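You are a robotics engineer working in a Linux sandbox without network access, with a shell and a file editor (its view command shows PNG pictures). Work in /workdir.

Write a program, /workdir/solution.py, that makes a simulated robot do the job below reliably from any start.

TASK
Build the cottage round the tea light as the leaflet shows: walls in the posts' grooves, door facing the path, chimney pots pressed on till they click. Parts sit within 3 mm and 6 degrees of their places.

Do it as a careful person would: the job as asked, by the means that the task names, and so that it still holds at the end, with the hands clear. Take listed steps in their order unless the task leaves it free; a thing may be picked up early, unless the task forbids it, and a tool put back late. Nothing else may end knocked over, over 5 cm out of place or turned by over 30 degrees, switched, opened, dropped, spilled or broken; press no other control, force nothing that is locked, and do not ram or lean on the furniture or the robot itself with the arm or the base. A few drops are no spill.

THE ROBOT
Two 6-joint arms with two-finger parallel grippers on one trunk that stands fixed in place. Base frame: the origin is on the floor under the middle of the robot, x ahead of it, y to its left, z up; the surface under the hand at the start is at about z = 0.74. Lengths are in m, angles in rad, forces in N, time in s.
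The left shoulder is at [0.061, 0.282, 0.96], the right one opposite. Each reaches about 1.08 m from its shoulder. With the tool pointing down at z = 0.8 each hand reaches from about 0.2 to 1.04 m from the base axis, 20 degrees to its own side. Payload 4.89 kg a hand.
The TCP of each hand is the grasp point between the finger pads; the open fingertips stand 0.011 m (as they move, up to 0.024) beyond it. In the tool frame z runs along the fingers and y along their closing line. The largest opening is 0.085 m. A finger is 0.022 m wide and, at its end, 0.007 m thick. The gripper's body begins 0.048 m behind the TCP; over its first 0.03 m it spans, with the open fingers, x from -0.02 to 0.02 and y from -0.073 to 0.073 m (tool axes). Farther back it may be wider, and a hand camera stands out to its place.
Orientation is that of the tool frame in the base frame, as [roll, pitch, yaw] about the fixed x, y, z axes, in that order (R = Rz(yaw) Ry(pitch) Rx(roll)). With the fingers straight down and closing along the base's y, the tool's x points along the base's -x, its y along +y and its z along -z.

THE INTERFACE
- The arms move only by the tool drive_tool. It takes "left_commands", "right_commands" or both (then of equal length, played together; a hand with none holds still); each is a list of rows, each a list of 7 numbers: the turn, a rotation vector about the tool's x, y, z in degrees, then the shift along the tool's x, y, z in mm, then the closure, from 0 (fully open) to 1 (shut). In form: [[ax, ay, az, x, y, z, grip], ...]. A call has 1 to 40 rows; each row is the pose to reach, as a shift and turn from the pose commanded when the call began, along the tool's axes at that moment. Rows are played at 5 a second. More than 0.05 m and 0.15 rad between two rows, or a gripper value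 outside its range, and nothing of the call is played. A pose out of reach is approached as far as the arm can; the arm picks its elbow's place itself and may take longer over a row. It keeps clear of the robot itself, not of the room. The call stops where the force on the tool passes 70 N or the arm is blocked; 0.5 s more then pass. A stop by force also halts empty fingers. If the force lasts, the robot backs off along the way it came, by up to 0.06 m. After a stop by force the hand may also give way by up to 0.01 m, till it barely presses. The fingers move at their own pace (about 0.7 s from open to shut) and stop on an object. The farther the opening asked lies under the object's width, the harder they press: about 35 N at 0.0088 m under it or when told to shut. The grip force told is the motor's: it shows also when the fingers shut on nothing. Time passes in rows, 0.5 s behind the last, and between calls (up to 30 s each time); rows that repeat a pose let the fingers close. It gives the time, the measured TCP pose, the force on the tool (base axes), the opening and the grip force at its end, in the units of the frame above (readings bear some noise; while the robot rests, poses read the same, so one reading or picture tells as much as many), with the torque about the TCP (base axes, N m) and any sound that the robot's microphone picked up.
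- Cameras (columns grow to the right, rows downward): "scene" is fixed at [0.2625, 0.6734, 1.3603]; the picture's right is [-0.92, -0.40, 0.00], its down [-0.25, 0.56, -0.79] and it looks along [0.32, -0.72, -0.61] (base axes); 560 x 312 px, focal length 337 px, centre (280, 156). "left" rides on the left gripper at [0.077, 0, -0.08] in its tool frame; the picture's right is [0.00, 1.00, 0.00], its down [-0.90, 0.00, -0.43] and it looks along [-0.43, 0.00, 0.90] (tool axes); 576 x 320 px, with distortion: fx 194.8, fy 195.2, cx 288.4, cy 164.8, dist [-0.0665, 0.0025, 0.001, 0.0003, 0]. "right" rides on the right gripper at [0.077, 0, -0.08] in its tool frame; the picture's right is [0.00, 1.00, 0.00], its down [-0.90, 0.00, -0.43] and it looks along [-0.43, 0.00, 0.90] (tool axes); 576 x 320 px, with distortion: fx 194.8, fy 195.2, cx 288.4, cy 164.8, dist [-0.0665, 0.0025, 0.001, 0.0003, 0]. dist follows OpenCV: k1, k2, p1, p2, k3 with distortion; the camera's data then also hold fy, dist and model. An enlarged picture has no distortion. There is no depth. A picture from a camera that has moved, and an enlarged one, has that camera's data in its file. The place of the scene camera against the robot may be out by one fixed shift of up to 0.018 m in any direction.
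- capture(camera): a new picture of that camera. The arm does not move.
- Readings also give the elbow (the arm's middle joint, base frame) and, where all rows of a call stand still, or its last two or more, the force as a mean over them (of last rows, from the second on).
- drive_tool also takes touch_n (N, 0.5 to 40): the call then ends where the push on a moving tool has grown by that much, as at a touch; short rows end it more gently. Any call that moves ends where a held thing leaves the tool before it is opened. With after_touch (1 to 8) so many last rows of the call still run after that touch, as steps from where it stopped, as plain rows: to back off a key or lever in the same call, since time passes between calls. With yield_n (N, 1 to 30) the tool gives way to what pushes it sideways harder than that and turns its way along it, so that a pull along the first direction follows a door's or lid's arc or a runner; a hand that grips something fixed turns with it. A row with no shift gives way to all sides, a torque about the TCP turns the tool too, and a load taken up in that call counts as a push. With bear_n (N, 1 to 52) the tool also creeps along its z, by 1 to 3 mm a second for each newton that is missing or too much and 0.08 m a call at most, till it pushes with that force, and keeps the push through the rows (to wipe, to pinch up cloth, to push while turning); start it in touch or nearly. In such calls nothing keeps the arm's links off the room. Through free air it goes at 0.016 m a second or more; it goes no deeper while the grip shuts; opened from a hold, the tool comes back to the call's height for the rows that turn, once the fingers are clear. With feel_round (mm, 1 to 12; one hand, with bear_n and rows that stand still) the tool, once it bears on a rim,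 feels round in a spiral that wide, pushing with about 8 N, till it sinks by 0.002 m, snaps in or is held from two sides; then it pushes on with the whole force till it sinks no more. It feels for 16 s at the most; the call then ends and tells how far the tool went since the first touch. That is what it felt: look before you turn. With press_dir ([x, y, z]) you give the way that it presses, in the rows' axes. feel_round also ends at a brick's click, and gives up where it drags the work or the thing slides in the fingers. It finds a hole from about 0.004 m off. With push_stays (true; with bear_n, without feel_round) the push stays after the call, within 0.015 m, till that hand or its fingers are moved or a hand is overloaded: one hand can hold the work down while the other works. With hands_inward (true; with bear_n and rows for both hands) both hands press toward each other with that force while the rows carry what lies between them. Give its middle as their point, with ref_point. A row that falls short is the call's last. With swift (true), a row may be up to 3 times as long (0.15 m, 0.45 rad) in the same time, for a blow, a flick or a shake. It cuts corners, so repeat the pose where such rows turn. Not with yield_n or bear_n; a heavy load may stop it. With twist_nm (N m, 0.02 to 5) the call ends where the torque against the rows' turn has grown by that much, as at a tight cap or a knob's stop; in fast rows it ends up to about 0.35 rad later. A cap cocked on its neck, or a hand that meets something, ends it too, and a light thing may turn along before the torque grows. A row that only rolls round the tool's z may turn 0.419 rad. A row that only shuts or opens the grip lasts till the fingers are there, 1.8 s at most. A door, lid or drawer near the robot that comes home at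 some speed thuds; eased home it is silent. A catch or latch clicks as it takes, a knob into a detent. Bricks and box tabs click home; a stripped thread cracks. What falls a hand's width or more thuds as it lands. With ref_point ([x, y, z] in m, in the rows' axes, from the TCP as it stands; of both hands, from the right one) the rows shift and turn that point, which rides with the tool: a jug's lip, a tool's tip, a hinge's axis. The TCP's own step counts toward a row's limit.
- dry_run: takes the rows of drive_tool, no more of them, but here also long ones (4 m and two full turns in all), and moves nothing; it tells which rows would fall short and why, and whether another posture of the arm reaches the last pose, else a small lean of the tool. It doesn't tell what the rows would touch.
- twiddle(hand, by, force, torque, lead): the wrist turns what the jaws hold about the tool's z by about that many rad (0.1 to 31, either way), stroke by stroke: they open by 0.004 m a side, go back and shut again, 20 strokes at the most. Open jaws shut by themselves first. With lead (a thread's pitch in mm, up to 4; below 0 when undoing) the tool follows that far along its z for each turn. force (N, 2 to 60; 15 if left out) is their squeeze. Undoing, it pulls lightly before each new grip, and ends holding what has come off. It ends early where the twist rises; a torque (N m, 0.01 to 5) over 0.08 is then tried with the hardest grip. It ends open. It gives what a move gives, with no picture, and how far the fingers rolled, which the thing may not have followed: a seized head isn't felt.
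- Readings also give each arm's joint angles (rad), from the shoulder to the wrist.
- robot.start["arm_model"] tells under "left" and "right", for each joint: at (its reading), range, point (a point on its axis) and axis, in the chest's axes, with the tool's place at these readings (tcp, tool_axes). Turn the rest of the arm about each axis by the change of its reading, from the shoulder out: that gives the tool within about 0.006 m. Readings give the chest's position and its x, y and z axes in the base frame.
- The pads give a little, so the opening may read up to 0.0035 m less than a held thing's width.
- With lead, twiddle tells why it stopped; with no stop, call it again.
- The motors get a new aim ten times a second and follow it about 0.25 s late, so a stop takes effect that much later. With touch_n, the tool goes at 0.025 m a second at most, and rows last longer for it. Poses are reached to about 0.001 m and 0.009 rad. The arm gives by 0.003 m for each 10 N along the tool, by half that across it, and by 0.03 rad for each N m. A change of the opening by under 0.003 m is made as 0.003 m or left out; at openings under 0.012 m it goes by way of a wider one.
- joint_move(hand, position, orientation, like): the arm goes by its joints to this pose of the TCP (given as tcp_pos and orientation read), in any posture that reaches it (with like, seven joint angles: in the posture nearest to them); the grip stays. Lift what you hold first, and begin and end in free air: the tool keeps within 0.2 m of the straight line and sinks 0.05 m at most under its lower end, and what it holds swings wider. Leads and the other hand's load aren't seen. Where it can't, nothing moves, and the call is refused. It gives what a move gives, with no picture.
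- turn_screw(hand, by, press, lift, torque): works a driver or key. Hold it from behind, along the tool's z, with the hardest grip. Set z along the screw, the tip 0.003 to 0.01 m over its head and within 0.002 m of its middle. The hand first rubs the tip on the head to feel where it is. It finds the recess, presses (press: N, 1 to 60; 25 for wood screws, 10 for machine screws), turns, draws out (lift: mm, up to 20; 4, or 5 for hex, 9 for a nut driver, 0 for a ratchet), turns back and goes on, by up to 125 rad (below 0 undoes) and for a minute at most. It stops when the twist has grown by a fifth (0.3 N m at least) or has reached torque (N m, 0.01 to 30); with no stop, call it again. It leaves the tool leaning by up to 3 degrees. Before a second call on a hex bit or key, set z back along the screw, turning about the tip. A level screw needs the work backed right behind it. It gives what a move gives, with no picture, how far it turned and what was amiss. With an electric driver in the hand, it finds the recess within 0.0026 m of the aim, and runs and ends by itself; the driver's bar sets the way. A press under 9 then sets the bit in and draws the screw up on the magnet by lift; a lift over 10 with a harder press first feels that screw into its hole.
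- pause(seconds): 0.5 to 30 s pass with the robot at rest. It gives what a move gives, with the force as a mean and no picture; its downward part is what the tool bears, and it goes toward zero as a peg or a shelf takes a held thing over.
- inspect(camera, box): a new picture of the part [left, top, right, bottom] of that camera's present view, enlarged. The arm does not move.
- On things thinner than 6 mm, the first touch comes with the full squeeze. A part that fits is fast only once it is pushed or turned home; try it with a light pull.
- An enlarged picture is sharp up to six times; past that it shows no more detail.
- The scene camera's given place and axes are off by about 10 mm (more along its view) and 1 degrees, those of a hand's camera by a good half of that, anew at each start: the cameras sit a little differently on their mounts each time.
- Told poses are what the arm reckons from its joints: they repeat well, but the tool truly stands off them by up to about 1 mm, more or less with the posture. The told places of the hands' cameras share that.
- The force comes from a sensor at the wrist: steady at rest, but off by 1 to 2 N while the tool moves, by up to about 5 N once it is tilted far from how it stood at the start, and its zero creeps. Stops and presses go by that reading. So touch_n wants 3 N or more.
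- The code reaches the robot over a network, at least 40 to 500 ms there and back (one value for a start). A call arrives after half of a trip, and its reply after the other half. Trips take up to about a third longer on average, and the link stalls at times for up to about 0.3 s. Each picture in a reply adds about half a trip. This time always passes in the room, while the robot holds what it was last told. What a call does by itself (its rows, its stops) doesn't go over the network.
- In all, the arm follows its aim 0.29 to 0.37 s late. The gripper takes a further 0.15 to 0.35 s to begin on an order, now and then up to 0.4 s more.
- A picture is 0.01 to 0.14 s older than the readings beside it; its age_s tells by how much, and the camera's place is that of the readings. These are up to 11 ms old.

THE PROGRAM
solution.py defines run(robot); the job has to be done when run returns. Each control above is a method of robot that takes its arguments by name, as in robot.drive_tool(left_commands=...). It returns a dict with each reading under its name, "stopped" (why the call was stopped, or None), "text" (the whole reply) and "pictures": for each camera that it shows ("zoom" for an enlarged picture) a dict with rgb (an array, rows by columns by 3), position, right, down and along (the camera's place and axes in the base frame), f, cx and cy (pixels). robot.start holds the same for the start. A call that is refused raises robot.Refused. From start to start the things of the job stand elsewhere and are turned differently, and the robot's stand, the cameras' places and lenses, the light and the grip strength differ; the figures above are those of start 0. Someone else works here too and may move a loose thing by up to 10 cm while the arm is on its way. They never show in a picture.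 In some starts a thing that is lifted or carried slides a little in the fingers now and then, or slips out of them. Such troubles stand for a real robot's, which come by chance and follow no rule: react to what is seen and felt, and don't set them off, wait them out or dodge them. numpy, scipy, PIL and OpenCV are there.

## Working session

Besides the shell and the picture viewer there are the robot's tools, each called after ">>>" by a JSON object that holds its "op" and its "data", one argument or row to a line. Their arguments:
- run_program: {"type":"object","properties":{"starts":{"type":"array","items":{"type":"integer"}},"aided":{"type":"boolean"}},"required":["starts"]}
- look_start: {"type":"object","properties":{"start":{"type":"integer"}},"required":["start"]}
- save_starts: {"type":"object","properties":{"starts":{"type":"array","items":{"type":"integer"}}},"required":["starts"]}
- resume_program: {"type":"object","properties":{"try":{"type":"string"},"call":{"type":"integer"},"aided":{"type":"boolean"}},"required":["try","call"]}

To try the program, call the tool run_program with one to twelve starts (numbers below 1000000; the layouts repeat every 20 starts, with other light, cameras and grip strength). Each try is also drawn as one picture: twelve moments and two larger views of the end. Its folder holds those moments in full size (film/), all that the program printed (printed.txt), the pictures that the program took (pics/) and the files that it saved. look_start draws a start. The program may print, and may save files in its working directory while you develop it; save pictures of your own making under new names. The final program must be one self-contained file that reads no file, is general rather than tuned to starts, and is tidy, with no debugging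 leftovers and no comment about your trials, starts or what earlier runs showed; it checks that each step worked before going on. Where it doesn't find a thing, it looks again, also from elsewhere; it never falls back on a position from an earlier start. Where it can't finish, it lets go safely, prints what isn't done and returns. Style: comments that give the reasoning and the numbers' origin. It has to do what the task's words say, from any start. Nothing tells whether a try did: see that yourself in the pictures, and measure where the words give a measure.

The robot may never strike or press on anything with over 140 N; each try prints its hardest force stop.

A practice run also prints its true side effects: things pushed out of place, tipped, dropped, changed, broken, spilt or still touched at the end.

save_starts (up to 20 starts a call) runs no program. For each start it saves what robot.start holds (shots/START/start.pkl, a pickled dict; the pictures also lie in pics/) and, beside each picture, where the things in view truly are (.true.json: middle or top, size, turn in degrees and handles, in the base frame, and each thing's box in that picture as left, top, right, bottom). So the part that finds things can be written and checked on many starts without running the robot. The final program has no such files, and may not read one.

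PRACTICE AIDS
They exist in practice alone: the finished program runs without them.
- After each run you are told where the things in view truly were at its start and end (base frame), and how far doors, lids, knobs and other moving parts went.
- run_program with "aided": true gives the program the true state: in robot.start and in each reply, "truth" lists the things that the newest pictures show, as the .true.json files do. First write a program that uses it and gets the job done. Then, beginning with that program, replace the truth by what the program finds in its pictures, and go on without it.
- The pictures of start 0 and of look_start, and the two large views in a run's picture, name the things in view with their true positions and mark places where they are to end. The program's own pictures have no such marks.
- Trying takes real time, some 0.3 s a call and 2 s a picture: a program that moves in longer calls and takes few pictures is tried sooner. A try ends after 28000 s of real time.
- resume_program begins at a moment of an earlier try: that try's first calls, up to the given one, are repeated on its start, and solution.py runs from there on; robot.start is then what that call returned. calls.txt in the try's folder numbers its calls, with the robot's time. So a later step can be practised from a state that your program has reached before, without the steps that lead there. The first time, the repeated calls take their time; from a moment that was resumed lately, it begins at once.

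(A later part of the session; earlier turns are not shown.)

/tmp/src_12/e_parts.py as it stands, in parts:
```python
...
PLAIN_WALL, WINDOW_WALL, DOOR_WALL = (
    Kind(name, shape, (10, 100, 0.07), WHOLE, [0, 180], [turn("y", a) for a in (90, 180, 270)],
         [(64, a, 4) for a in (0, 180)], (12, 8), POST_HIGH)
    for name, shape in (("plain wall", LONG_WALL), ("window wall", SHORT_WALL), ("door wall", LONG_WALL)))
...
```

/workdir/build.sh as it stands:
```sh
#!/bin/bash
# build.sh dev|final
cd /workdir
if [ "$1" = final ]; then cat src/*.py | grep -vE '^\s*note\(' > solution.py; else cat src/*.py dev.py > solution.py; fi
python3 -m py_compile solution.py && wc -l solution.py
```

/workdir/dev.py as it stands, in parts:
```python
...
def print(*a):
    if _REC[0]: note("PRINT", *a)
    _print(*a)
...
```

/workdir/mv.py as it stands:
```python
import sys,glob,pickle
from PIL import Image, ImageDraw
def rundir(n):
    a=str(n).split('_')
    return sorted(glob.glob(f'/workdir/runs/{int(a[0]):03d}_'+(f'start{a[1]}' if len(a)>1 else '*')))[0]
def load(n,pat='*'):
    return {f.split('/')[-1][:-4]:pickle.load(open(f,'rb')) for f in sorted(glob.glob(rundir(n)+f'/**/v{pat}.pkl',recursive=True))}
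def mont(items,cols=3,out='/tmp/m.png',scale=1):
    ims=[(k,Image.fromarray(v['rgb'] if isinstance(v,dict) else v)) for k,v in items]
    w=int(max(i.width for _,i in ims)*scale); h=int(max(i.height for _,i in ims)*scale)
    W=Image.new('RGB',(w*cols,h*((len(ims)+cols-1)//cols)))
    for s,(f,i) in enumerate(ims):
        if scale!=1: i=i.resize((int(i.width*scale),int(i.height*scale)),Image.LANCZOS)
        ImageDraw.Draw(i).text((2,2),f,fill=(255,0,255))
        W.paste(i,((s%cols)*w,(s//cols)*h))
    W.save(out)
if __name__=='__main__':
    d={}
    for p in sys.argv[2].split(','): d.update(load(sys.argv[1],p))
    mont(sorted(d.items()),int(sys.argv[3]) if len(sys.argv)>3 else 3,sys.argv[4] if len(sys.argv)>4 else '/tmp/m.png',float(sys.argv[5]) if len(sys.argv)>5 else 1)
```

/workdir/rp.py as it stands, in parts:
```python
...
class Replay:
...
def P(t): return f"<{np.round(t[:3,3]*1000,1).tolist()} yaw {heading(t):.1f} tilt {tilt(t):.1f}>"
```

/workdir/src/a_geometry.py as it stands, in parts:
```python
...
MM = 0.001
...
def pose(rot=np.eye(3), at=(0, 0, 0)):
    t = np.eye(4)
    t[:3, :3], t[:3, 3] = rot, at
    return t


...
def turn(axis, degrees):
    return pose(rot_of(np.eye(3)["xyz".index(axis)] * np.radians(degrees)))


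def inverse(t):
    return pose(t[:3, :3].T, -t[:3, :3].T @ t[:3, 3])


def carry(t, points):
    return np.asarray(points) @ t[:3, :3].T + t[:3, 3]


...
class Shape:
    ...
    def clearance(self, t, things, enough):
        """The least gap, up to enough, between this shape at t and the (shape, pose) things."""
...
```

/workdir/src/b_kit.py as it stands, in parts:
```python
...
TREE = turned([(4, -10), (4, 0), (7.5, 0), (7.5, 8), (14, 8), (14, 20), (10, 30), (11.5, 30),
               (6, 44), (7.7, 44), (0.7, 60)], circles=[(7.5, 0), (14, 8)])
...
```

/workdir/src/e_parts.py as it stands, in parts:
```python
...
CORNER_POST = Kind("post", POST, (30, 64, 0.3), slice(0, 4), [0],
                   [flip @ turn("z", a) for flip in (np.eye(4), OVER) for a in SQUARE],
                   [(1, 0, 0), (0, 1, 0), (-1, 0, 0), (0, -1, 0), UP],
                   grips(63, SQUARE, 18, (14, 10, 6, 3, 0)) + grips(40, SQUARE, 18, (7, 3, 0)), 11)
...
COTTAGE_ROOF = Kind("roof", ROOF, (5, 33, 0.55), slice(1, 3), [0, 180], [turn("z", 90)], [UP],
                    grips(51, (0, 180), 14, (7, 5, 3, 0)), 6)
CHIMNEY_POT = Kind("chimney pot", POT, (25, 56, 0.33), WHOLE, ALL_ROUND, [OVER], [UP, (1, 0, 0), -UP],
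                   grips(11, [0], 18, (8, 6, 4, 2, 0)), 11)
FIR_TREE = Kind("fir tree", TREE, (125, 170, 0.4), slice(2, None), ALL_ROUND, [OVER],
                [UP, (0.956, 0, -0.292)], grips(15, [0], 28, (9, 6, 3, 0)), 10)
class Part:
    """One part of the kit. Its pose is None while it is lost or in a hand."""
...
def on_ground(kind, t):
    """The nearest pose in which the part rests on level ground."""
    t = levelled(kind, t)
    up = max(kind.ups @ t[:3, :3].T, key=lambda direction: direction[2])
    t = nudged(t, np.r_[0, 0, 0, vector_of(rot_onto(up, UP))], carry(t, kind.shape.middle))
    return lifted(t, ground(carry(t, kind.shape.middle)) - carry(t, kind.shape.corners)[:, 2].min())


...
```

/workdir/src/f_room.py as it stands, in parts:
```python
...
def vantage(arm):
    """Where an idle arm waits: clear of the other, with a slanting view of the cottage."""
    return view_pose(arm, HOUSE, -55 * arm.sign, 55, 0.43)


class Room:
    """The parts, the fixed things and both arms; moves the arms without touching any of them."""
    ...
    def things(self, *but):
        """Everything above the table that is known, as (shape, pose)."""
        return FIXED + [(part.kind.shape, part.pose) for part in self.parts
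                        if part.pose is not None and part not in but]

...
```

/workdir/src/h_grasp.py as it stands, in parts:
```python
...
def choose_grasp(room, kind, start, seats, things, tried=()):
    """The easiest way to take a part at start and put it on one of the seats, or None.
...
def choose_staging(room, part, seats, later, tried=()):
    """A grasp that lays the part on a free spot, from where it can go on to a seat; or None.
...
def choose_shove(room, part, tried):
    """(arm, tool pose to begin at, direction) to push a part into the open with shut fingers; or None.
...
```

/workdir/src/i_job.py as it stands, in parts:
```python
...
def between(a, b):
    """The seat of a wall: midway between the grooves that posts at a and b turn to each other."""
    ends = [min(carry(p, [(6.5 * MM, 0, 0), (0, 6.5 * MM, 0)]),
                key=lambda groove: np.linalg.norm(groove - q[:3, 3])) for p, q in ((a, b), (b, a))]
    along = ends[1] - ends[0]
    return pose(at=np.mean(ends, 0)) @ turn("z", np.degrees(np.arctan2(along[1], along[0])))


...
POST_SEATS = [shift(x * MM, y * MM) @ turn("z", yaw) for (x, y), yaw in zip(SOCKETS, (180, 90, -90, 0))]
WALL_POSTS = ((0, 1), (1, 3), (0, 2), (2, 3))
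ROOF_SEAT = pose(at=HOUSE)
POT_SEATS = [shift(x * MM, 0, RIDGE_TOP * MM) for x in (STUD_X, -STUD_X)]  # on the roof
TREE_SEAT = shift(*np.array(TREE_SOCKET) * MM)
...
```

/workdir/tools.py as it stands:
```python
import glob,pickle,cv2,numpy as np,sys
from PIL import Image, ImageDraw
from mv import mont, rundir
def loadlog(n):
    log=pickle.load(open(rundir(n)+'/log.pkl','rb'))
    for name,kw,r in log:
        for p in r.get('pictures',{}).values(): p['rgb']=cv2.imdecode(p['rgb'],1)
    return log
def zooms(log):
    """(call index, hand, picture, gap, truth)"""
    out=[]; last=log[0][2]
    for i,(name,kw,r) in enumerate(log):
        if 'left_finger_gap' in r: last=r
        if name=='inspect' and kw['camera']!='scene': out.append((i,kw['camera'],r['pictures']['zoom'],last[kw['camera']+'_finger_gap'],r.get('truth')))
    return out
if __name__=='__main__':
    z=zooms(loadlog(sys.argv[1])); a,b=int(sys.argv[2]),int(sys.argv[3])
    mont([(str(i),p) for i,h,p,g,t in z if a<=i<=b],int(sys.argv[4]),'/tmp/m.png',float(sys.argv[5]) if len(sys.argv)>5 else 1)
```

```bash
cd /workdir && cat src/i_job.py dev.py
```

```text
# ---------------------------------------------------------------- handling one part

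def refit(views, shape, guess, spreads, others, axes, give=0.0):
    """Fits with the narrow spread, and with the wider ones too unless that fit is a very good one."""
    fits = []
    for spread in spreads:
        fits.append(fit_pose(views, shape, guess, spread, others, axes, give))
        if fits[-1].support > 0.72:
            break
    return max(fits, key=lambda result: result.support)


def pick(room, part, grasp):
    """Takes the part, after a last look from just above it."""
    arm, kind, hand = grasp.arm, part.kind, inverse(grasp.grip)
    t = grasp.start @ hand
    height = approach_height(kind, grasp.start, t, grasp.opening)
    arm.set_gap(grasp.opening)
    room.travel(arm, pose(at=way_up(t) * height) @ t)

    view = arm.look(carry(grasp.start, kind.shape.corners))
    spin = 0.2 if kind.round and tilt(grasp.start) < 5 else 1
    seen = refit([view], kind.shape, grasp.start, [(d, d, 0.2 * d, 0.2 * d, 0.2 * d, spin * d) for d in (1.5, 3.5)],
                 room.things(part), level_axes(grasp.start, kind.shape))
    note("last look", kind.name, seen.x, seen.support)
    if seen.support < SURE - 0.07:
        raise Gone(f"the {kind.name} has moved")
    t = seen.pose @ hand
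    arm.drive([arm.corrected(pose(at=way_up(t) * height) @ t)] * 2)
    if grasp.opening - grasp.width < 8 * MM:
        arm.settle(pose(at=way_up(t) * height) @ t, np.array([0, 0, finger_tip(grasp.opening)]))
    if arm.slide(t[:3, 3] - arm.tool[:3, 3], 5 * MM, touch_n=5):
        short = arm.tool[2, 3] - t[2, 3]
        note("touched", short, arm.force)
        arm.slide(way_up(t) * (height if short > 3 * MM else 1 * MM), 10 * MM)
        if short > 3 * MM:
            raise Gone(f"the fingers met something on their way down to the {kind.name}")

    arm.set_gap(0.0)
    note("gripped", arm.gap, grasp.width, (inverse(t) @ arm.tool)[:3, 3], arm.force)
    if not max(grasp.width - 4 * MM, 2 * MM) < arm.gap < grasp.width + 2 * MM:
        arm.set_gap(grasp.opening)
        arm.slide(way_up(t) * height, 10 * MM)
        raise Gone(f"the fingers did not close on the {kind.name} as they should")
    arm.held, part.pose, part.likely = (part, inverse(arm.tool) @ seen.pose), None, [seen.pose, grasp.seat]
    arm.slide(UP * 25 * MM, 5 * MM)


def sight(room, arm, points, landmarks, others):
    """Pictures of the points from the working hand and from the idle one, both set on the landmarks."""
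    views = [arm.look(points), arm.twin.look(points, 20 * MM)]
    for view in views:
        support = anchor(view, landmarks, others)
        note("anchor", view.mend[:3, 3], support)
    return views


def measure_grip(room, grasp, landmarks):
    """Finds how the part lies in the hand, as against the landmarks round its place; False if it can't."""
    arm = grasp.arm
    part, grip = arm.held
    shape = part.kind.shape
    points = np.vstack([carry(arm.tool @ grip, shape.corners), grasp.seat[:3, 3] + UP * part.kind.entry])
    views = sight(room, arm, points, landmarks, room.things() + [(shape, arm.tool @ grip)])
    tool = views[0].tool
    # The pads fix the part across the closing line; along them it can slide and swing.
    seen = refit(views, shape, tool @ grip, [(d, 1.2, d, 0.7, 1.5 * d, 0.7) for d in (1.5, 4, 8)], room.things(),
                 tool @ shift(z=finger_tip(grasp.width) - 8 * MM), give=0.25)
    note("in hand", seen.x[:3], np.degrees(seen.x[3:6]), seen.support, seen.error[:3])
    if seen.support > SURE - 0.07:
        arm.held = (part, inverse(arm.tool) @ seen.pose)
    return seen.support > SURE - 0.07


# Where a part is tried, one after the other: along and across its seat (mm). Sockets and grooves
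# have about 0.6 mm of play to each side.
TAPS = [(0, 0), (0, 0), (0, 0.8), (0, -0.8), (0.9, 0), (-0.9, 0), (0, 0), (0, 1.6), (0, -1.6)]


def push_home(room, grasp, landmarks):
    """Lines the held part up over its seat and slides it in, by feel."""
    arm, seat = grasp.arm, grasp.seat
    kind = arm.held[0].kind
    foot = np.array([0, 0, kind.shape.corners[:, 2].min()])
    clear = kind.entry + HOVER

    def height():
        return (arm.tool @ arm.held[1])[2, 3] - seat[2, 3]

    def sink(to, step, touch_n):
        stopped = height() - to > 0.5 * MM and arm.slide(-UP * (height() - to), step, touch_n=touch_n)
        note("sink", to, height(), arm.force, arm.reply[arm.side + "_wrist_torque"], stopped)
        return not stopped

    room.travel(arm, lifted(seat, clear) @ inverse(arm.held[1]))
    for along, across in TAPS:
        if not measure_grip(room, grasp, landmarks):
            # Another stretch of background often helps.
            arm.slide(UP * 12 * MM, 6 * MM)
            if not measure_grip(room, grasp, landmarks):
                raise Trouble(f"the {kind.name} can't be made out in the hand")
        grip = arm.held[1]
        target = seat @ shift(along * MM, across * MM, kind.entry + 3 * MM) @ inverse(grip)
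        if angle_between(target[:3, 2], arm.tool[:3, 2]) > 4:
            # It has swung in the fingers: right it up here, and measure again.
            room.go(arm, lifted(target, HOVER))
            continue
        arm.settle(target, carry(grip, foot))
        note("lined up", carry(inverse(seat) @ arm.tool @ grip, foot), np.degrees(vector_of(inverse(seat) @ arm.tool @ grip)))
        # A gentle first touch, a quicker slide, and a gentle end on the seat.
        if sink(kind.entry - 4 * MM, 1 * MM, 3 if kind in WALLS else 5):
            if sink(max(4 * MM, grasp.short), 5 * MM, 8) and not grasp.short:
                sink(-3 * MM, 1 * MM, 5)
        # A pot stops 2 mm short, where its catch begins.
        if height() < grasp.short + (4.5 if kind is CHIMNEY_POT else 2.5) * MM:
            return
        arm.slide(UP * (clear - height()), 5 * MM)
    raise Trouble(f"the {kind.name} does not go into its place")


def let_go(arm):
    part, grip = arm.held
    part.pose, arm.held = arm.tool @ grip, None
    part.last = carry(part.pose, part.kind.shape.middle)
    arm.set_gap(min(arm.gap + LET_GO, WIDEST))
    arm.slide(way_up(arm.tool) * RETREAT, 10 * MM)


def set_down(room, arm, rest):
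    """Lowers the held part at rest till it touches, and lets go. It has to be found anew."""
    part, grip = arm.held
    room.travel(arm, lifted(rest, 1.5 * HOVER) @ inverse(grip))
    arm.slide(-UP * 2.5 * HOVER, 3 * MM, touch_n=3.5)
    let_go(arm)
    room.rest(arm)
    part.pose = None


def put_away(room, arm):
    """Frees a hand: sets the part down on a free spot, or failing that straight below."""
    part, grip = arm.held
    kind, t = part.kind, arm.tool @ grip
    middle = carry(t, kind.shape.middle)
    for spot in sorted(free_spots(room, kind, room.things())[:6], key=lambda spot: np.linalg.norm(spot - middle)):
        rest = pose(at=spot - middle) @ t
        rest = lifted(rest, spot[2] - carry(rest, kind.shape.corners)[:, 2].min())
        if room.leeway(arm, rest @ inverse(grip), arm.gap, room.things(), SNUG) >= SNUG:
            if room.route(arm, lifted(rest, 1.5 * HOVER) @ inverse(grip), 7 * MM):
                return set_down(room, arm, rest)
    arm.slide(-UP * (middle[2] - TABLE_Z * MM), 5 * MM, touch_n=3.5)
    let_go(arm)
    part.pose = None


def press(arm):
    """Pushes straight down till a click is heard, then eases off. The catch takes some 20 N."""
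    clicks, start, z = arm.clicks, arm.aim, arm.tool[2, 3]
    # The arm gives about 2 N for each millimetre; if the hand sinks 5 mm, it is sliding off.
    while arm.clicks == clicks and arm.force[2] < 36 and arm.tool[2, 3] > z - 5 * MM:
        if arm.slide(-UP * 4 * MM, 1 * MM):
            break
        note("press", arm.tool[:3, 3] - start[:3, 3], arm.force, arm.reply.get("heard"))
    arm.slide(UP * (arm.tool[2, 3] - arm.aim[2, 3]), 2 * MM)


def press_on(room, arm, part):
    """Presses a pot that stands on its stud home with the shut fingertips; True if it clicks."""
    top, clicks = carry(part.pose, (0, 0, POT_HIGH * MM)), arm.clicks
    arm.set_gap(0.0)
    down = arm.within_reach(pose(DOWN[:3, :3], top + UP * 0.05), top)
    # Flat fingertips keep the pot straight; leaning ones have to meet it with their very edge.
    edge = np.sign(np.round(-down[2, 0], 2)) * 11 * MM
    over = pose(down[:3, :3], top + UP * 10 * MM) @ shift(-edge, 0, -finger_tip(0.0))
    room.travel(arm, over)
    arm.drive([arm.corrected(over)] * 2)
    arm.slide(-UP * 14 * MM, 2 * MM, touch_n=5)
    note("on pot", arm.tool[:3, 3] - over[:3, 3], arm.force)
    press(arm)
    arm.slide(UP * 25 * MM, 10 * MM)
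    arm.set_gap(WIDEST / 2)
    return arm.clicks > clicks


def confirm(room, arm, part, seat, landmarks):
    """Looks whether the part sits as it should, now that the fingers are off it."""
    shape = part.kind.shape
    part.pose = seat
    views = sight(room, arm, carry(seat, shape.corners), landmarks, room.things())
    seen = refit(views, shape, seat, [(d, d, 1.5 * d, d, d, 0 if part.kind.round else 2) for d in (0.4, 1, 2)],
                 room.things(part), seat, give=0.3)
    note("sits", part.kind.name, seen.x[:3], np.degrees(seen.x[3:6]), seen.support)
    # The task allows 3 mm and 6 degrees; the rest is left for the error of this look.
    if (seen.support < SURE - 0.1 or np.linalg.norm(seen.x[:3]) > 2.6 * MM
            or np.linalg.norm(seen.x[3:6]) > np.radians(4.5)):
        raise Gone(f"the {part.kind.name} does not seem to sit in its place")
    part.pose = seat @ pose(rot_of([0, 0, seen.x[5]]), (*seen.x[:2], 0))


def in_place(kind, t, seat):
    """Whether a part at t has been let go, or has fallen, into its seat. A pot may be yet to press."""
    off = carry(t, kind.shape.middle) - carry(seat, kind.shape.middle)
    turns = [np.linalg.norm(vector_of(inverse(t) @ seat @ turn("z", spin))) for spin in kind.spins]
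    return (np.linalg.norm(off) < (4.5 if kind is CHIMNEY_POT else 2.6) * MM
            and (tilt(t) if kind.round else np.degrees(min(turns))) < 4.5)


def find(room, part):
    if part.pose is None and not search(room, [part]):
        raise Trouble(f"the {part.kind.name} is nowhere to be seen")
    part.last = carry(part.pose, part.kind.shape.middle)


def stage(room, part, seats, later, tried=()):
    """Moves a part to a free spot from where it can be taken to its seat; False if there's no way."""
    grasp = choose_staging(room, part, seats, later, tried)
    if grasp:
        note("stage", part.kind.name, grasp.arm.side, grasp.cost, grasp.opening, grasp.seat)
        pick(room, part, grasp)
        set_down(room, grasp.arm, grasp.seat)
    return bool(grasp)


def shove(room, part):
    """Pushes a part that no grasp suits out into the open; False if the fingers can't get behind it."""
    choice = choose_shove(room, part, part.shoves)
    if choice:
        arm, t, way = choice
        note("shove", part.kind.name, arm.side, t, way)
        part.shoves.append(way)
        room.rest(arm)
        arm.set_gap(0.0)
        room.travel(arm, lifted(t, RETREAT))
        arm.drive([arm.corrected(lifted(t, RETREAT))] * 2)
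        if not arm.slide(-UP * RETREAT, 5 * MM, touch_n=4):
            arm.slide(way * SHOVE, 3 * MM, touch_n=5)
            arm.slide(-way * 4 * MM, 4 * MM)
        arm.slide(UP * RETREAT, 10 * MM)
        part.last, part.pose = part.last + way * SHOVE, pose(at=way * SHOVE) @ part.pose
        room.rest(arm)
        part.pose = None
    return bool(choice)


def make_way(room, part, seat, landmarks, tried):
    """For a part that can't go straight to its seat: moves it, or clears what is in the way."""
    kind, things = part.kind, room.things(part)
    if kind is CORNER_POST:
        # The socket is square, so the post can wait in it with its grooves turned the wrong way.
        grasp = choose_grasp(room, kind, part.pose, [seat @ turn("z", a) for a in SQUARE], things, tried)
        if grasp:
            return carry_out(room, part, grasp, landmarks)
    if stage(room, part, [seat], things, tried):
        return None
    loose = [p for p in room.parts if p.kind.round and not p.seated and p is not part and p.pose is not None]
    for other in sorted(loose, key=lambda p: np.linalg.norm(p.pose[:3, 3] - part.last))[:2]:
        if np.linalg.norm(other.pose[:3, 3] - part.last) < 0.13 and stage(room, other, [other.pose], things):
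            return find(room, other)
    if not shove(room, part):
        raise Gone(f"the {kind.name} lies where the hands can't take it")


def carry_out(room, part, grasp, landmarks):
    note("grasp", part.kind.name, grasp.arm.side, grasp.cost, grasp.opening, grasp.short, np.degrees(vector_of(grasp.start @ inverse(grasp.grip) @ DOWN)), np.degrees(vector_of(grasp.seat @ inverse(grasp.grip) @ DOWN)))
    pick(room, part, grasp)
    push_home(room, grasp, landmarks)
    if part.kind is CHIMNEY_POT:
        press(grasp.arm)  # the pads keep it straight, but a weak grip may let it slide
    let_go(grasp.arm)
    if part.kind is CHIMNEY_POT:
        part.pose = grasp.seat
    else:
        confirm(room, grasp.arm, part, grasp.seat, landmarks)


def put(room, part, locate):
    """Gets a part into its seat, finding it anew whenever it has moved or fallen.

    locate() gives the seat and the landmarks round it.
    """
    kind, tried, arm = part.kind, [], None
    clicks = sum(a.clicks for a in room.arms)
    for _ in range(9):
        find(room, part)
        try:
            seat, landmarks = locate()
            if not in_place(kind, part.pose, seat):
                grasp = choose_grasp(room, kind, part.pose, [seat], room.things(part), tried)
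                if not grasp:
                    make_way(room, part, seat, landmarks, tried)
                    continue
                arm = grasp.arm
                tried.append(grasp)
                carry_out(room, part, grasp, landmarks)
            if kind is CHIMNEY_POT:
                arm = arm or room.right
                if sum(a.clicks for a in room.arms) == clicks and not press_on(room, arm, part):
                    raise Gone("the chimney pot has not clicked")
                confirm(room, arm, part, seat, landmarks)
            part.seated = True
            return
        except Trouble as trouble:
            print(f"{trouble}; trying again")
            for hand in room.arms:
                if hand.held:
                    try:
                        put_away(room, hand)
                    except Gone as dropped:
                        print(dropped)
                room.rest(hand)
            if isinstance(trouble, Gone):
                part.pose = None
    raise Trouble(f"the {kind.name} could not be put in its place")


# ---------------------------------------------------------------- the job

def wall_seat(room, posts, pair):
    """A wall's seat and landmarks. The posts have more play than the grooves, so they are measured."""
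    for post, seat in zip(posts, POST_SEATS):
        post.pose = seat
    tops = np.array([carry(seat, (0, 0, POST_HIGH * MM)) for seat in POST_SEATS])
    views = []
    for lean in (5, 15, 15):
        views.append(room.observe(room.left, tops, lean, 0.18, views, posts, 22 * MM))
        anchor(views[-1], [(POST, post.pose) for post in posts], room.things())
        fits = [refit(views[-1:], POST, seat, [(d, d, 0, 0, 0, 2) for d in (0.6, 1.2)], room.things(post), None)
                for post, seat in zip(posts, POST_SEATS)]
        for post, seen in zip(posts, fits):
            note("post", seen.pose, seen.support)
            post.pose = seen.pose if seen.support > SURE else post.pose
        if all(fits[i].support > SURE for i in pair):
            break
    return between(*[posts[i].pose for i in pair]), [(POST, posts[i].pose) for i in pair]


def between(a, b):
    """The seat of a wall: midway between the grooves that posts at a and b turn to each other."""
    ends = [min(carry(p, [(6.5 * MM, 0, 0), (0, 6.5 * MM, 0)]),
                key=lambda groove: np.linalg.norm(groove - q[:3, 3])) for p, q in ((a, b), (b, a))]
    along = ends[1] - ends[0]
    return pose(at=np.mean(ends, 0)) @ turn("z", np.degrees(np.arctan2(along[1], along[0])))


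# The leaflet's order: tea light; posts with their grooves inwards; plain wall at the back, window
# walls at the sides, door wall facing the path; roof; chimney pots; fir tree.
POST_SEATS = [shift(x * MM, y * MM) @ turn("z", yaw) for (x, y), yaw in zip(SOCKETS, (180, 90, -90, 0))]
WALL_POSTS = ((0, 1), (1, 3), (0, 2), (2, 3))
ROOF_SEAT = pose(at=HOUSE)
POT_SEATS = [shift(x * MM, 0, RIDGE_TOP * MM) for x in (STUD_X, -STUD_X)]  # on the roof
TREE_SEAT = shift(*np.array(TREE_SOCKET) * MM)


def clear_site(room, parts, seats):
    """Moves aside those of the last parts that the finished cottage would shut in."""
    cottage = [(ROOF, ROOF_SEAT)] + [(POST, t) for t in POST_SEATS]
    cottage += [(PLAIN, between(POST_SEATS[a], POST_SEATS[b])) for a, b in WALL_POSTS]
    for part, seat in zip(parts, seats):
        if part.pose is not None and np.linalg.norm(part.pose[:2, 3] - HOUSE[:2]) < 0.16:
            later = FIXED + cottage + [(p.kind.shape, p.pose) for p in parts if p is not part and p.pose is not None]
            grasp = choose_grasp(room, part.kind, part.pose, [seat], later)
            if not grasp or grasp.cost > 5 + 7 * (tilt(part.pose) > 45):
                try:
                    stage(room, part, [seat], later)
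                    find(room, part)
                except Gone as trouble:
                    print(trouble)
                    part.pose = None
                    search(room, [part])


def build(room):
    find_base(room)
    light, roof, tree = Part(TEA_LIGHT), Part(COTTAGE_ROOF), Part(FIR_TREE)
    pots = [Part(CHIMNEY_POT), Part(CHIMNEY_POT)]
    room.parts += [roof, light, *pots, tree]
    search(room, [part for part in room.parts if part.pose is None])
    clear_site(room, [*pots, tree], [ROOF_SEAT @ t for t in POT_SEATS] + [TREE_SEAT])
    base = [(BASE, HERE)]

    put(room, light, lambda: (shift(HOUSE_X * MM), base))

    # The far posts go in first, so that no hand has to reach over the near ones.
    posts = [part for part in room.parts if part.kind is CORNER_POST][::-1]
    for post, seat in zip(posts, POST_SEATS):
        put(room, post, lambda: (seat, base))

    walls = [part for part in room.parts if part.kind in WALLS]
    for wall, pair in zip(walls, WALL_POSTS):
        put(room, wall, lambda: wall_seat(room, posts, pair))

    put(room, roof, lambda: (ROOF_SEAT, base + [(POST, post.pose) for post in posts]))
    for pot, seat in zip(pots, POT_SEATS[::int(np.sign(roof.pose[0, 0]))]):
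        put(room, pot, lambda: (roof.pose @ seat, [(ROOF, roof.pose)]))
    put(room, tree, lambda: (TREE_SEAT, base))


def run(robot):
    room = Room(robot)
    try:
        build(room)
        print("The cottage is built.")
    except (Trouble, robot.Refused) as trouble:
        left = ", ".join(part.kind.name for part in room.parts if not part.seated) or "all parts"
        print(f"Not finished: {trouble}. Not in place: {left}.")
    for arm in room.arms:
        try:
            if arm.held:
                put_away(room, arm)
            room.rest(arm)
        except (Trouble, robot.Refused) as trouble:
            print(f"The {arm.side} hand could not be drawn back: {trouble}.")


# ======== development hooks (never in the final program) ========
import pickle as _pk, time as _time, traceback as _tb
_REC = [None]
_NOTES = []
def _fmt(a):
    if isinstance(a, np.ndarray) and a.shape == (4, 4):
        return f"<{np.round(a[:3, 3] * 1000, 1).tolist()} yaw {heading(a):.1f} tilt {tilt(a):.1f}>"
    if isinstance(a, np.ndarray):
        return str(np.round(a * 1000, 2).tolist()) + 'm' if 0 < np.abs(a).max() < 0.02 else str(np.round(a, 2).tolist())
    if isinstance(a, (float, np.floating)):
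        return f"{a * 1000:.1f}m" if abs(a) < 0.1 else f"{a:.2f}"
    return str(a)
def note(*args):
    r = _REC[0]
    _NOTES.append((f"[{r.n} {r.t:.0f}s] " if r else "") + " ".join(_fmt(a) for a in args))
    if r is None: print(_NOTES[-1])
class Recorder:
    def __init__(s, robot):
        s._r = robot; s.start = robot.start; s.Refused = robot.Refused; s.log = []; s.n = 0; s.t = 0
        s._note('start', {}, robot.start)
    def _note(s, name, kw, r):
        q = dict(r); s.t = r.get('t', s.t)
        if 'pictures' in q:
            q['pictures'] = {c: {**p, 'rgb': cv2.imencode('.png', p['rgb'])[1]} for c, p in r['pictures'].items()}
        s.log.append((name, kw, q))
    def __getattr__(s, name):
        def call(**kw):
            r = getattr(s._r, name)(**kw); s.n += 1
            s._note(name, kw, r)
            if r.get('heard'): note('HEARD', r['heard'])
            return r
        return call
_run = run
_ROOM = []
_init = Room.__init__
def _init2(self, robot):
    _init(self, robot); _ROOM[:] = [self]
Room.__init__ = _init2
_print = print
def print(*a):
    if _REC[0]: note("PRINT", *a)
    _print(*a)
def run(robot):
    _REC[0] = Recorder(robot)
    try:
        _run(_REC[0])
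    except Exception:
        note(_tb.format_exc()); _print(_tb.format_exc()[-700:])
    finally:
        _pk.dump({a.side: dict(mount=a.mount, frame=a.frame, grey=a.grey) for a in _ROOM[0].arms}, open('cal.pkl', 'wb'))
        _pk.dump(_REC[0].log, open('log.pkl', 'wb')); open('notes.txt', 'w').write("\n".join(_NOTES) + "\n")
        _print('calls', _REC[0].n, 't', round(_REC[0].t), 'cpu', round(_time.process_time()))

# ---- injected drops
DROPS = {}   # kind name -> probability of a drop per part
try:
    exec(open('/workdir/drops.cfg').read())
except OSError:
    pass
if DROPS:
    _plain = Recorder.__getattr__
    _pick = pick
    _PEND = [None]
    _RNG = []
    def pick(room, part, grasp):
        if not _RNG: _RNG.append(np.random.default_rng(int(room.robot.start['pictures']['left']['rgb'].sum())))
        _PEND[0] = None
        if not hasattr(part, 'dropped'):
            part.dropped = True
            if _RNG[0].random() < DROPS.get(part.kind.name, 0): _PEND[0] = int(_RNG[0].integers(3, 17))
        _pick(room, part, grasp)
    def _getattr(s, name):
        call = _plain(s, name)
        if name != 'drive_tool': return call
        def drive(**kw):
            arm = next((a for a in _ROOM[0].arms if a.held and a.side + '_commands' in kw), None)
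            if arm is None or _PEND[0] is None: return call(**kw)
            key = arm.side + '_commands'; rows = kw[key]
            if 'touch_n' in kw: _PEND[0] = None; return call(**kw)
            k = _PEND[0]
            if k >= len(rows):
                _PEND[0] = k - len(rows) if len(rows) == 5 else None
                if len(rows) == 5: return call(**kw)
                k = int(_RNG[0].integers(0, max(1, len(rows) - 3)))
            _PEND[0] = None
            wide = float(np.clip(1 - (arm.gap + 0.008) / WIDEST, 0, 1))
            rows = [list(r) for r in (rows + [rows[-1]] * 4)[:k + 4]]
            for r in rows[k:]: r[6] = wide
            note('INJECTED DROP', arm.held[0].kind.name, k)
            r = dict(call(**{key: rows}))
            r['stopped'] = 'injected: the held thing left the tool'
            s.log[-1][2]['stopped'] = r['stopped']
            arm.closure = wide
            return r
        return drive
    Recorder.__getattr__ = _getattr
    _put = put
    def put(room, part, locate):
        try:
            _put(room, part, locate)
        except Trouble as t:
            print('GIVEN UP', t)
            if part.kind is CORNER_POST or part.kind is COTTAGE_ROOF: raise
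```

```bash
cd /workdir && cat rp.py rec.sh nn.sh ev.py; ls runs | tail -20; ls cases | head -50
```

```text
"""replays a run's log through the present src; replay(run, upto) -> room, {function name: locals} at the stop"""
from off import *
import traceback
class Stop(BaseException): pass
class Replay:
    class Refused(Exception): pass
    def __init__(s,log,upto): s.log=log; s.start=log[0][2]; s.n=0; s.upto=upto
    def __getattr__(s,name):
        def call(**kw):
            s.n+=1
            if s.n>=len(s.log) or s.n>s.upto: raise Stop()
            if s.log[s.n][0]!=name: print('diverged at',s.n); raise Stop()
            return s.log[s.n][2]
        return call
import off
NOTES=[]
off.note=note=lambda *a: NOTES.append(a)
def replay(run,upto=10**9,old=True):
    import types
    from mv import rundir
    ns=off.__dict__
    if old:
        ns={'note':note}; exec(open(rundir(run)+'/solution.py').read().split('# ======== development hooks')[0],ns)
    if '_put' not in ns:
        ns['_put']=ns['put']
        def put_(*a):
            try: ns['_put'](*a)
            except ns['Trouble'] as t: print('GIVEN UP',t)
        ns['put']=put_
    robot=Replay(loadlog(run),upto); room=ns['Room'](robot); fr={}
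    try: ns['build'](room)
    except (Stop,ns['Trouble']) as e:
        print('stopped at',robot.n,repr(e)); tb=e.__traceback__
        while tb: fr[tb.tb_frame.f_code.co_name]=dict(tb.tb_frame.f_locals); tb=tb.tb_next
    return room,fr,ns
def P(t): return f"<{np.round(t[:3,3]*1000,1).tolist()} yaw {heading(t):.1f} tilt {tilt(t):.1f}>"
#!/bin/bash
# rec.sh RUN START : the recovery story
./nn.sh $1 $2 2000 | grep -E "DROP|PRINT|study|stage|shove|grasp|touched|HEARD t|Error|line " | cut -c1-${3:-135}
#!/bin/bash
# nn.sh RUN START [lines]  : the tail of the notes, shortened
sed -e 's/stopped in row \([0-9]*\) ([a-z]* hand): the force on the tool changed.*/TOUCH\1/' -e 's/; the commanded pose.*//' runs/$(printf %03d $1)_start$2/notes.txt | cut -c1-190 | tail -${3:-30}
"""ev.py RUN: events (jumps of things away from the hands, slips), per start, from aided logs"""
import sys,glob,pickle,numpy as np,re
for d in sorted(glob.glob(f'/workdir/runs/{int(sys.argv[1]):03d}_*'),key=lambda s:int(s.split('start')[1])):
    log=pickle.load(open(d+'/log.pkl','rb')); notes=open(d+'/notes.txt').read().split('\n')
    print('==',d.split('_')[-1],'calls',len(log))
    for l in notes:
        if 'PRINT' in l or 'thud' in l or 'Error' in l: print('  ',l[:170])
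        m=re.search(r'in hand \[(.*?)\]m \[(.*?)\]',l)
        if m and (np.abs(eval(m.group(1))).max()>2.6 or np.abs(eval(m.group(2))).max()>2): print('  ',l[:110])
        m=re.search(r'last look (.*?) \[(.*?)\]m? (.*)',l)
        if m and (float(m.group(3).rstrip('m'))<0.62): print('  ',l[:120])
    print('   tries',[sum('lined up' in l for l in blk.split('\n')) for blk in '\n'.join(notes).split('] grasp ')[1:]])
011_start5
012_start10
012_start11
012_start12
012_start4
012_start6
012_start7
012_start8
012_start9
013_start4
013_start7
013_start8
013_start9
014_start10
014_start11
014_start7
014_start8
015_start13
015_start14
015_start15
13_7.pkl
13_8.pkl
13_9.pkl
14_10.pkl
14_8.pkl
15_13.pkl
15_14.pkl
15_15.pkl
```

```bash
cd /workdir && cat off.py; cat > t10.py <<'EOF'
from rp import *
import pickle, time, off
# synthetic shove tests: tree / pot / light lying beside things
from mv import rundir
log=loadlog('14_8')
robot=Replay(log,0)
room=Room(robot)
cal=pickle.load(open(rundir('14_8')+'/cal.pkl','rb'))
for a in room.arms:
    a.mount,a.frame,a.grey=[cal[a.side][k] for k in ('mount','frame','grey')]
for a in room.arms:
    a.commanded=a.reckoned=inverse(a.frame)@vantage(a)
def built():
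    ps=[]
    for t in POST_SEATS: ps.append(Part(CORNER_POST,t))
    for k,(a,b) in zip((PLAIN_WALL,WINDOW_WALL,WINDOW_WALL,DOOR_WALL),WALL_POSTS): ps.append(Part(k,between(POST_SEATS[a],POST_SEATS[b])))
    ps.append(Part(COTTAGE_ROOF,ROOF_SEAT))
    for t in POT_SEATS: ps.append(Part(CHIMNEY_POT,ROOF_SEAT@t))
    for p in ps: p.seated=True
    return ps
rng=np.random.default_rng(int(sys.argv[1]) if len(sys.argv)>1 else 0)
n=0
while n<14:
    room.parts=built()
    xy=rng.uniform([-150,-190],[140,130])*MM
    t=on_ground(FIR_TREE,pose(at=[*xy,0])@turn('z',rng.uniform(0,360))@turn('y',-100))
    if TREE.clearance(t,room.things(),0.01)<-0.5*MM or TREE.clearance(t,room.things(),0.1)>0.012: continue
    n+=1
    part=Part(FIR_TREE,t); room.parts.append(part); part.last=carry(t,TREE.middle)
    t0=time.time()
    g=choose_grasp(room,FIR_TREE,t,[TREE_SEAT],room.things(part)); t1=time.time()
    s=None if g else choose_staging(room,part,[TREE_SEAT],room.things(part)); t2=time.time()
    sh=None if (g or s) else choose_shove(room,part,[]); t3=time.time()
    print(np.round(part.last*1000),np.round(t[:3,2],2),'grasp',g and round(g.cost,1),'stage',s and round(s.cost,1),'shove',sh and (sh[0].side,P(sh[1]),np.round(sh[2],2)),f'{t1-t0:.1f} {t2-t1:.1f} {t3-t2:.1f}')
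EOF
timeout 550 python3 t10.py
```

```text
"""offline helpers: loads src/*.py into this namespace"""
import glob,sys,time,pickle
for f in sorted(glob.glob('/workdir/src/*.py')): exec(compile(open(f).read(),f,'exec'))
from tools import loadlog,zooms
from mv import mont,load
np.set_printoptions(suppress=True,precision=3,linewidth=160)
class FakeArm:
    def __init__(s,start,side):
        tool=pose(Rotation.from_euler('xyz',start[side+'_orientation']).as_matrix(),start[side+'_tcp_pos'])
        s.told_mount=inverse(tool)@camera_pose(start['pictures'][side]); s.mount=s.told_mount.copy(); s.frame=np.eye(4); s.grey=np.ones(3); s.side=side
def overlay(view,items,scale=2,crop=None,wires=()):
    im=cv2.resize(view.rgb.astype(np.uint8),None,fx=scale,fy=scale,interpolation=cv2.INTER_CUBIC); allp=[]
    for shape,t in wires:
        for so in shape.solids:
            h=ConvexHull(so.corners); P=carry(inverse(view.camera)@t,so.corners)
            for f,(simp,nb) in enumerate(zip(h.simplices,h.neighbors)):
                for k in range(3):
                    if abs(h.equations[f,:3]@h.equations[nb[k],:3])<0.99:
                        a,b=P[np.delete(simp,k)]
                        if min(a[2],b[2])>0.01: cv2.line(im,*[tuple(np.round((view.pixels(q)+0.5)*scale-0.5).astype(int).tolist()) for q in (a,b)],(0,0,255),1)
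    for shape,t in items:
        e=Edges(view,shape,inverse(view.camera)@t,[],0.0); allp.append(e.pixels)
        for p in e.pixels: 
            q=np.round((p+0.5)*scale-0.5).astype(int); im[q[1],q[0]]=(0,255,255); im[q[1]+1,q[0]]=(0,0,255)
    if crop:
        allp=np.vstack(allp); c=((allp.min(0)+allp.max(0))/2*scale).astype(int) if len(allp) else np.array(im.shape[1::-1])//2
        x0=int(np.clip(c[0]-crop[0]//2,0,max(0,im.shape[1]-crop[0]))); y0=int(np.clip(c[1]-crop[1]//2,0,max(0,im.shape[0]-crop[1])))
        im=im[y0:y0+crop[1],x0:x0+crop[0]]
    return im
DATA=['8_2','9_25','9_46','9_70','9_91','9_113','9_157']
def ready(run):
    """views (work frame), arms, truth things with 'at' in mm in the true B frame"""
    log=loadlog(run); z=zooms(log); arms={h:FakeArm(log[0][2],h) for h in('left','right')}
    views=[View(p,arms[h],g) for i,h,p,g,t in z]
    seen={}
    for i,h,p,g,t in z:
        for q in t or []: seen[(q['name'],tuple(q['centre']))]=q
    post=sorted([t['centre'] for t in seen.values() if 'post' in t['name']])[0]; B=np.array([post[0]+0.09,post[1]+0.14,0.766])
    for t in seen.values(): t['at']=(np.array(t['centre'])-B)*1000
    import os; c=f'/tmp/cal_{run}.pkl'
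    if os.path.exists(c):
        for h,d in pickle.load(open(c,'rb')).items(): arms[h].__dict__.update(d)
    else:
        arms['right'].frame=inverse(spot_base(views[0],0.74)); calibrate(views[1:5])
        arms['left'].frame=arms['right'].frame; calibrate(views[-8:-4])
        pickle.dump({h:a.__dict__ for h,a in arms.items()},open(c,'wb'))
    return views,arms,list(seen.values())
def replayed(run):
    """{call: View} of a full run, with the arms calibrated as in that run; arms; log"""
    import os
    log=loadlog(run); z=zooms(log); arms={h:FakeArm(log[0][2],h) for h in('left','right')}
    views={i:View(p,arms[h],g) for i,h,p,g,t in z}
    from mv import rundir
    c=rundir(run)+'/cal.pkl'
    if os.path.exists(c):
        for h,d in pickle.load(open(c,'rb')).items(): arms[h].__dict__.update(d)
    else:
        v=list(views.values())
        arms['left'].frame=inverse(spot_base(v[0],0.74)); calibrate(v[1:5])
        arms['right'].frame=arms['left'].frame; calibrate(v[7:11])
        pickle.dump({h:a.__dict__ for h,a in arms.items()},open(c,'wb'))
    return views,arms,log
[  11. -110.   -2.] [-0.92 -0.24 -0.29] grasp None stage None shove ('left', '<[-11.1, -109.9, 31.0] yaw 90.0 tilt 180.0>', array([1., 0., 0.])) 0.8 27.9 0.5
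[-87. -59.  13.] [-0.94 -0.17 -0.29] grasp 10.4 stage None shove None 0.3 0.0 0.0
[  4. -67.  13.] [-0.96  0.02 -0.29] grasp None stage None shove None 1.6 52.1 8.5
[149.  49.  -2.] [ 0.56  0.78 -0.29] grasp None stage 15.7 shove None 0.3 2.9 0.0
[ 41. -97.  -2.] [ 0.74 -0.6  -0.29] grasp 17.1 stage None shove None 0.7 0.0 0.0
[ 126. -100.   -2.] [ 0.68  0.67 -0.29] grasp None stage 14.0 shove None 0.3 2.4 0.0
[-131.  100.   -2.] [-0.22  0.93 -0.29] grasp 10.5 stage None shove None 0.2 0.0 0.0
[  2. 115.  -2.] [ 0.96 -0.   -0.29] grasp 14.6 stage None shove None 0.3 0.0 0.0
[-51.   9.  13.] [-0.96  0.03 -0.29] grasp 10.3 stage None shove None 0.3 0.0 0.0
[ 124. -129.   -2.] [ 0.13  0.95 -0.29] grasp None stage 11.7 shove None 0.6 2.0 0.0
[-74. -47.  13.] [-0.93  0.2  -0.29] grasp 10.3 stage None shove None 0.3 0.0 0.0
[ 91. -35.  13.] [ 0.23 -0.93 -0.29] grasp None stage None shove None 0.8 30.6 9.9
[-56.  95.  -2.] [-0.92 -0.26 -0.29] grasp 15.0 stage None shove None 0.5 0.0 0.0
[-12. 147.  -2.] [-0.15  0.94 -0.29] grasp 15.6 stage None shove None 0.4 0.0 0.0
```

```bash
cd /workdir && cp drops.cfg drops_high.cfg && echo 'DROPS={}' > drops.cfg && ./build.sh dev
```

```text
2215 solution.py
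```

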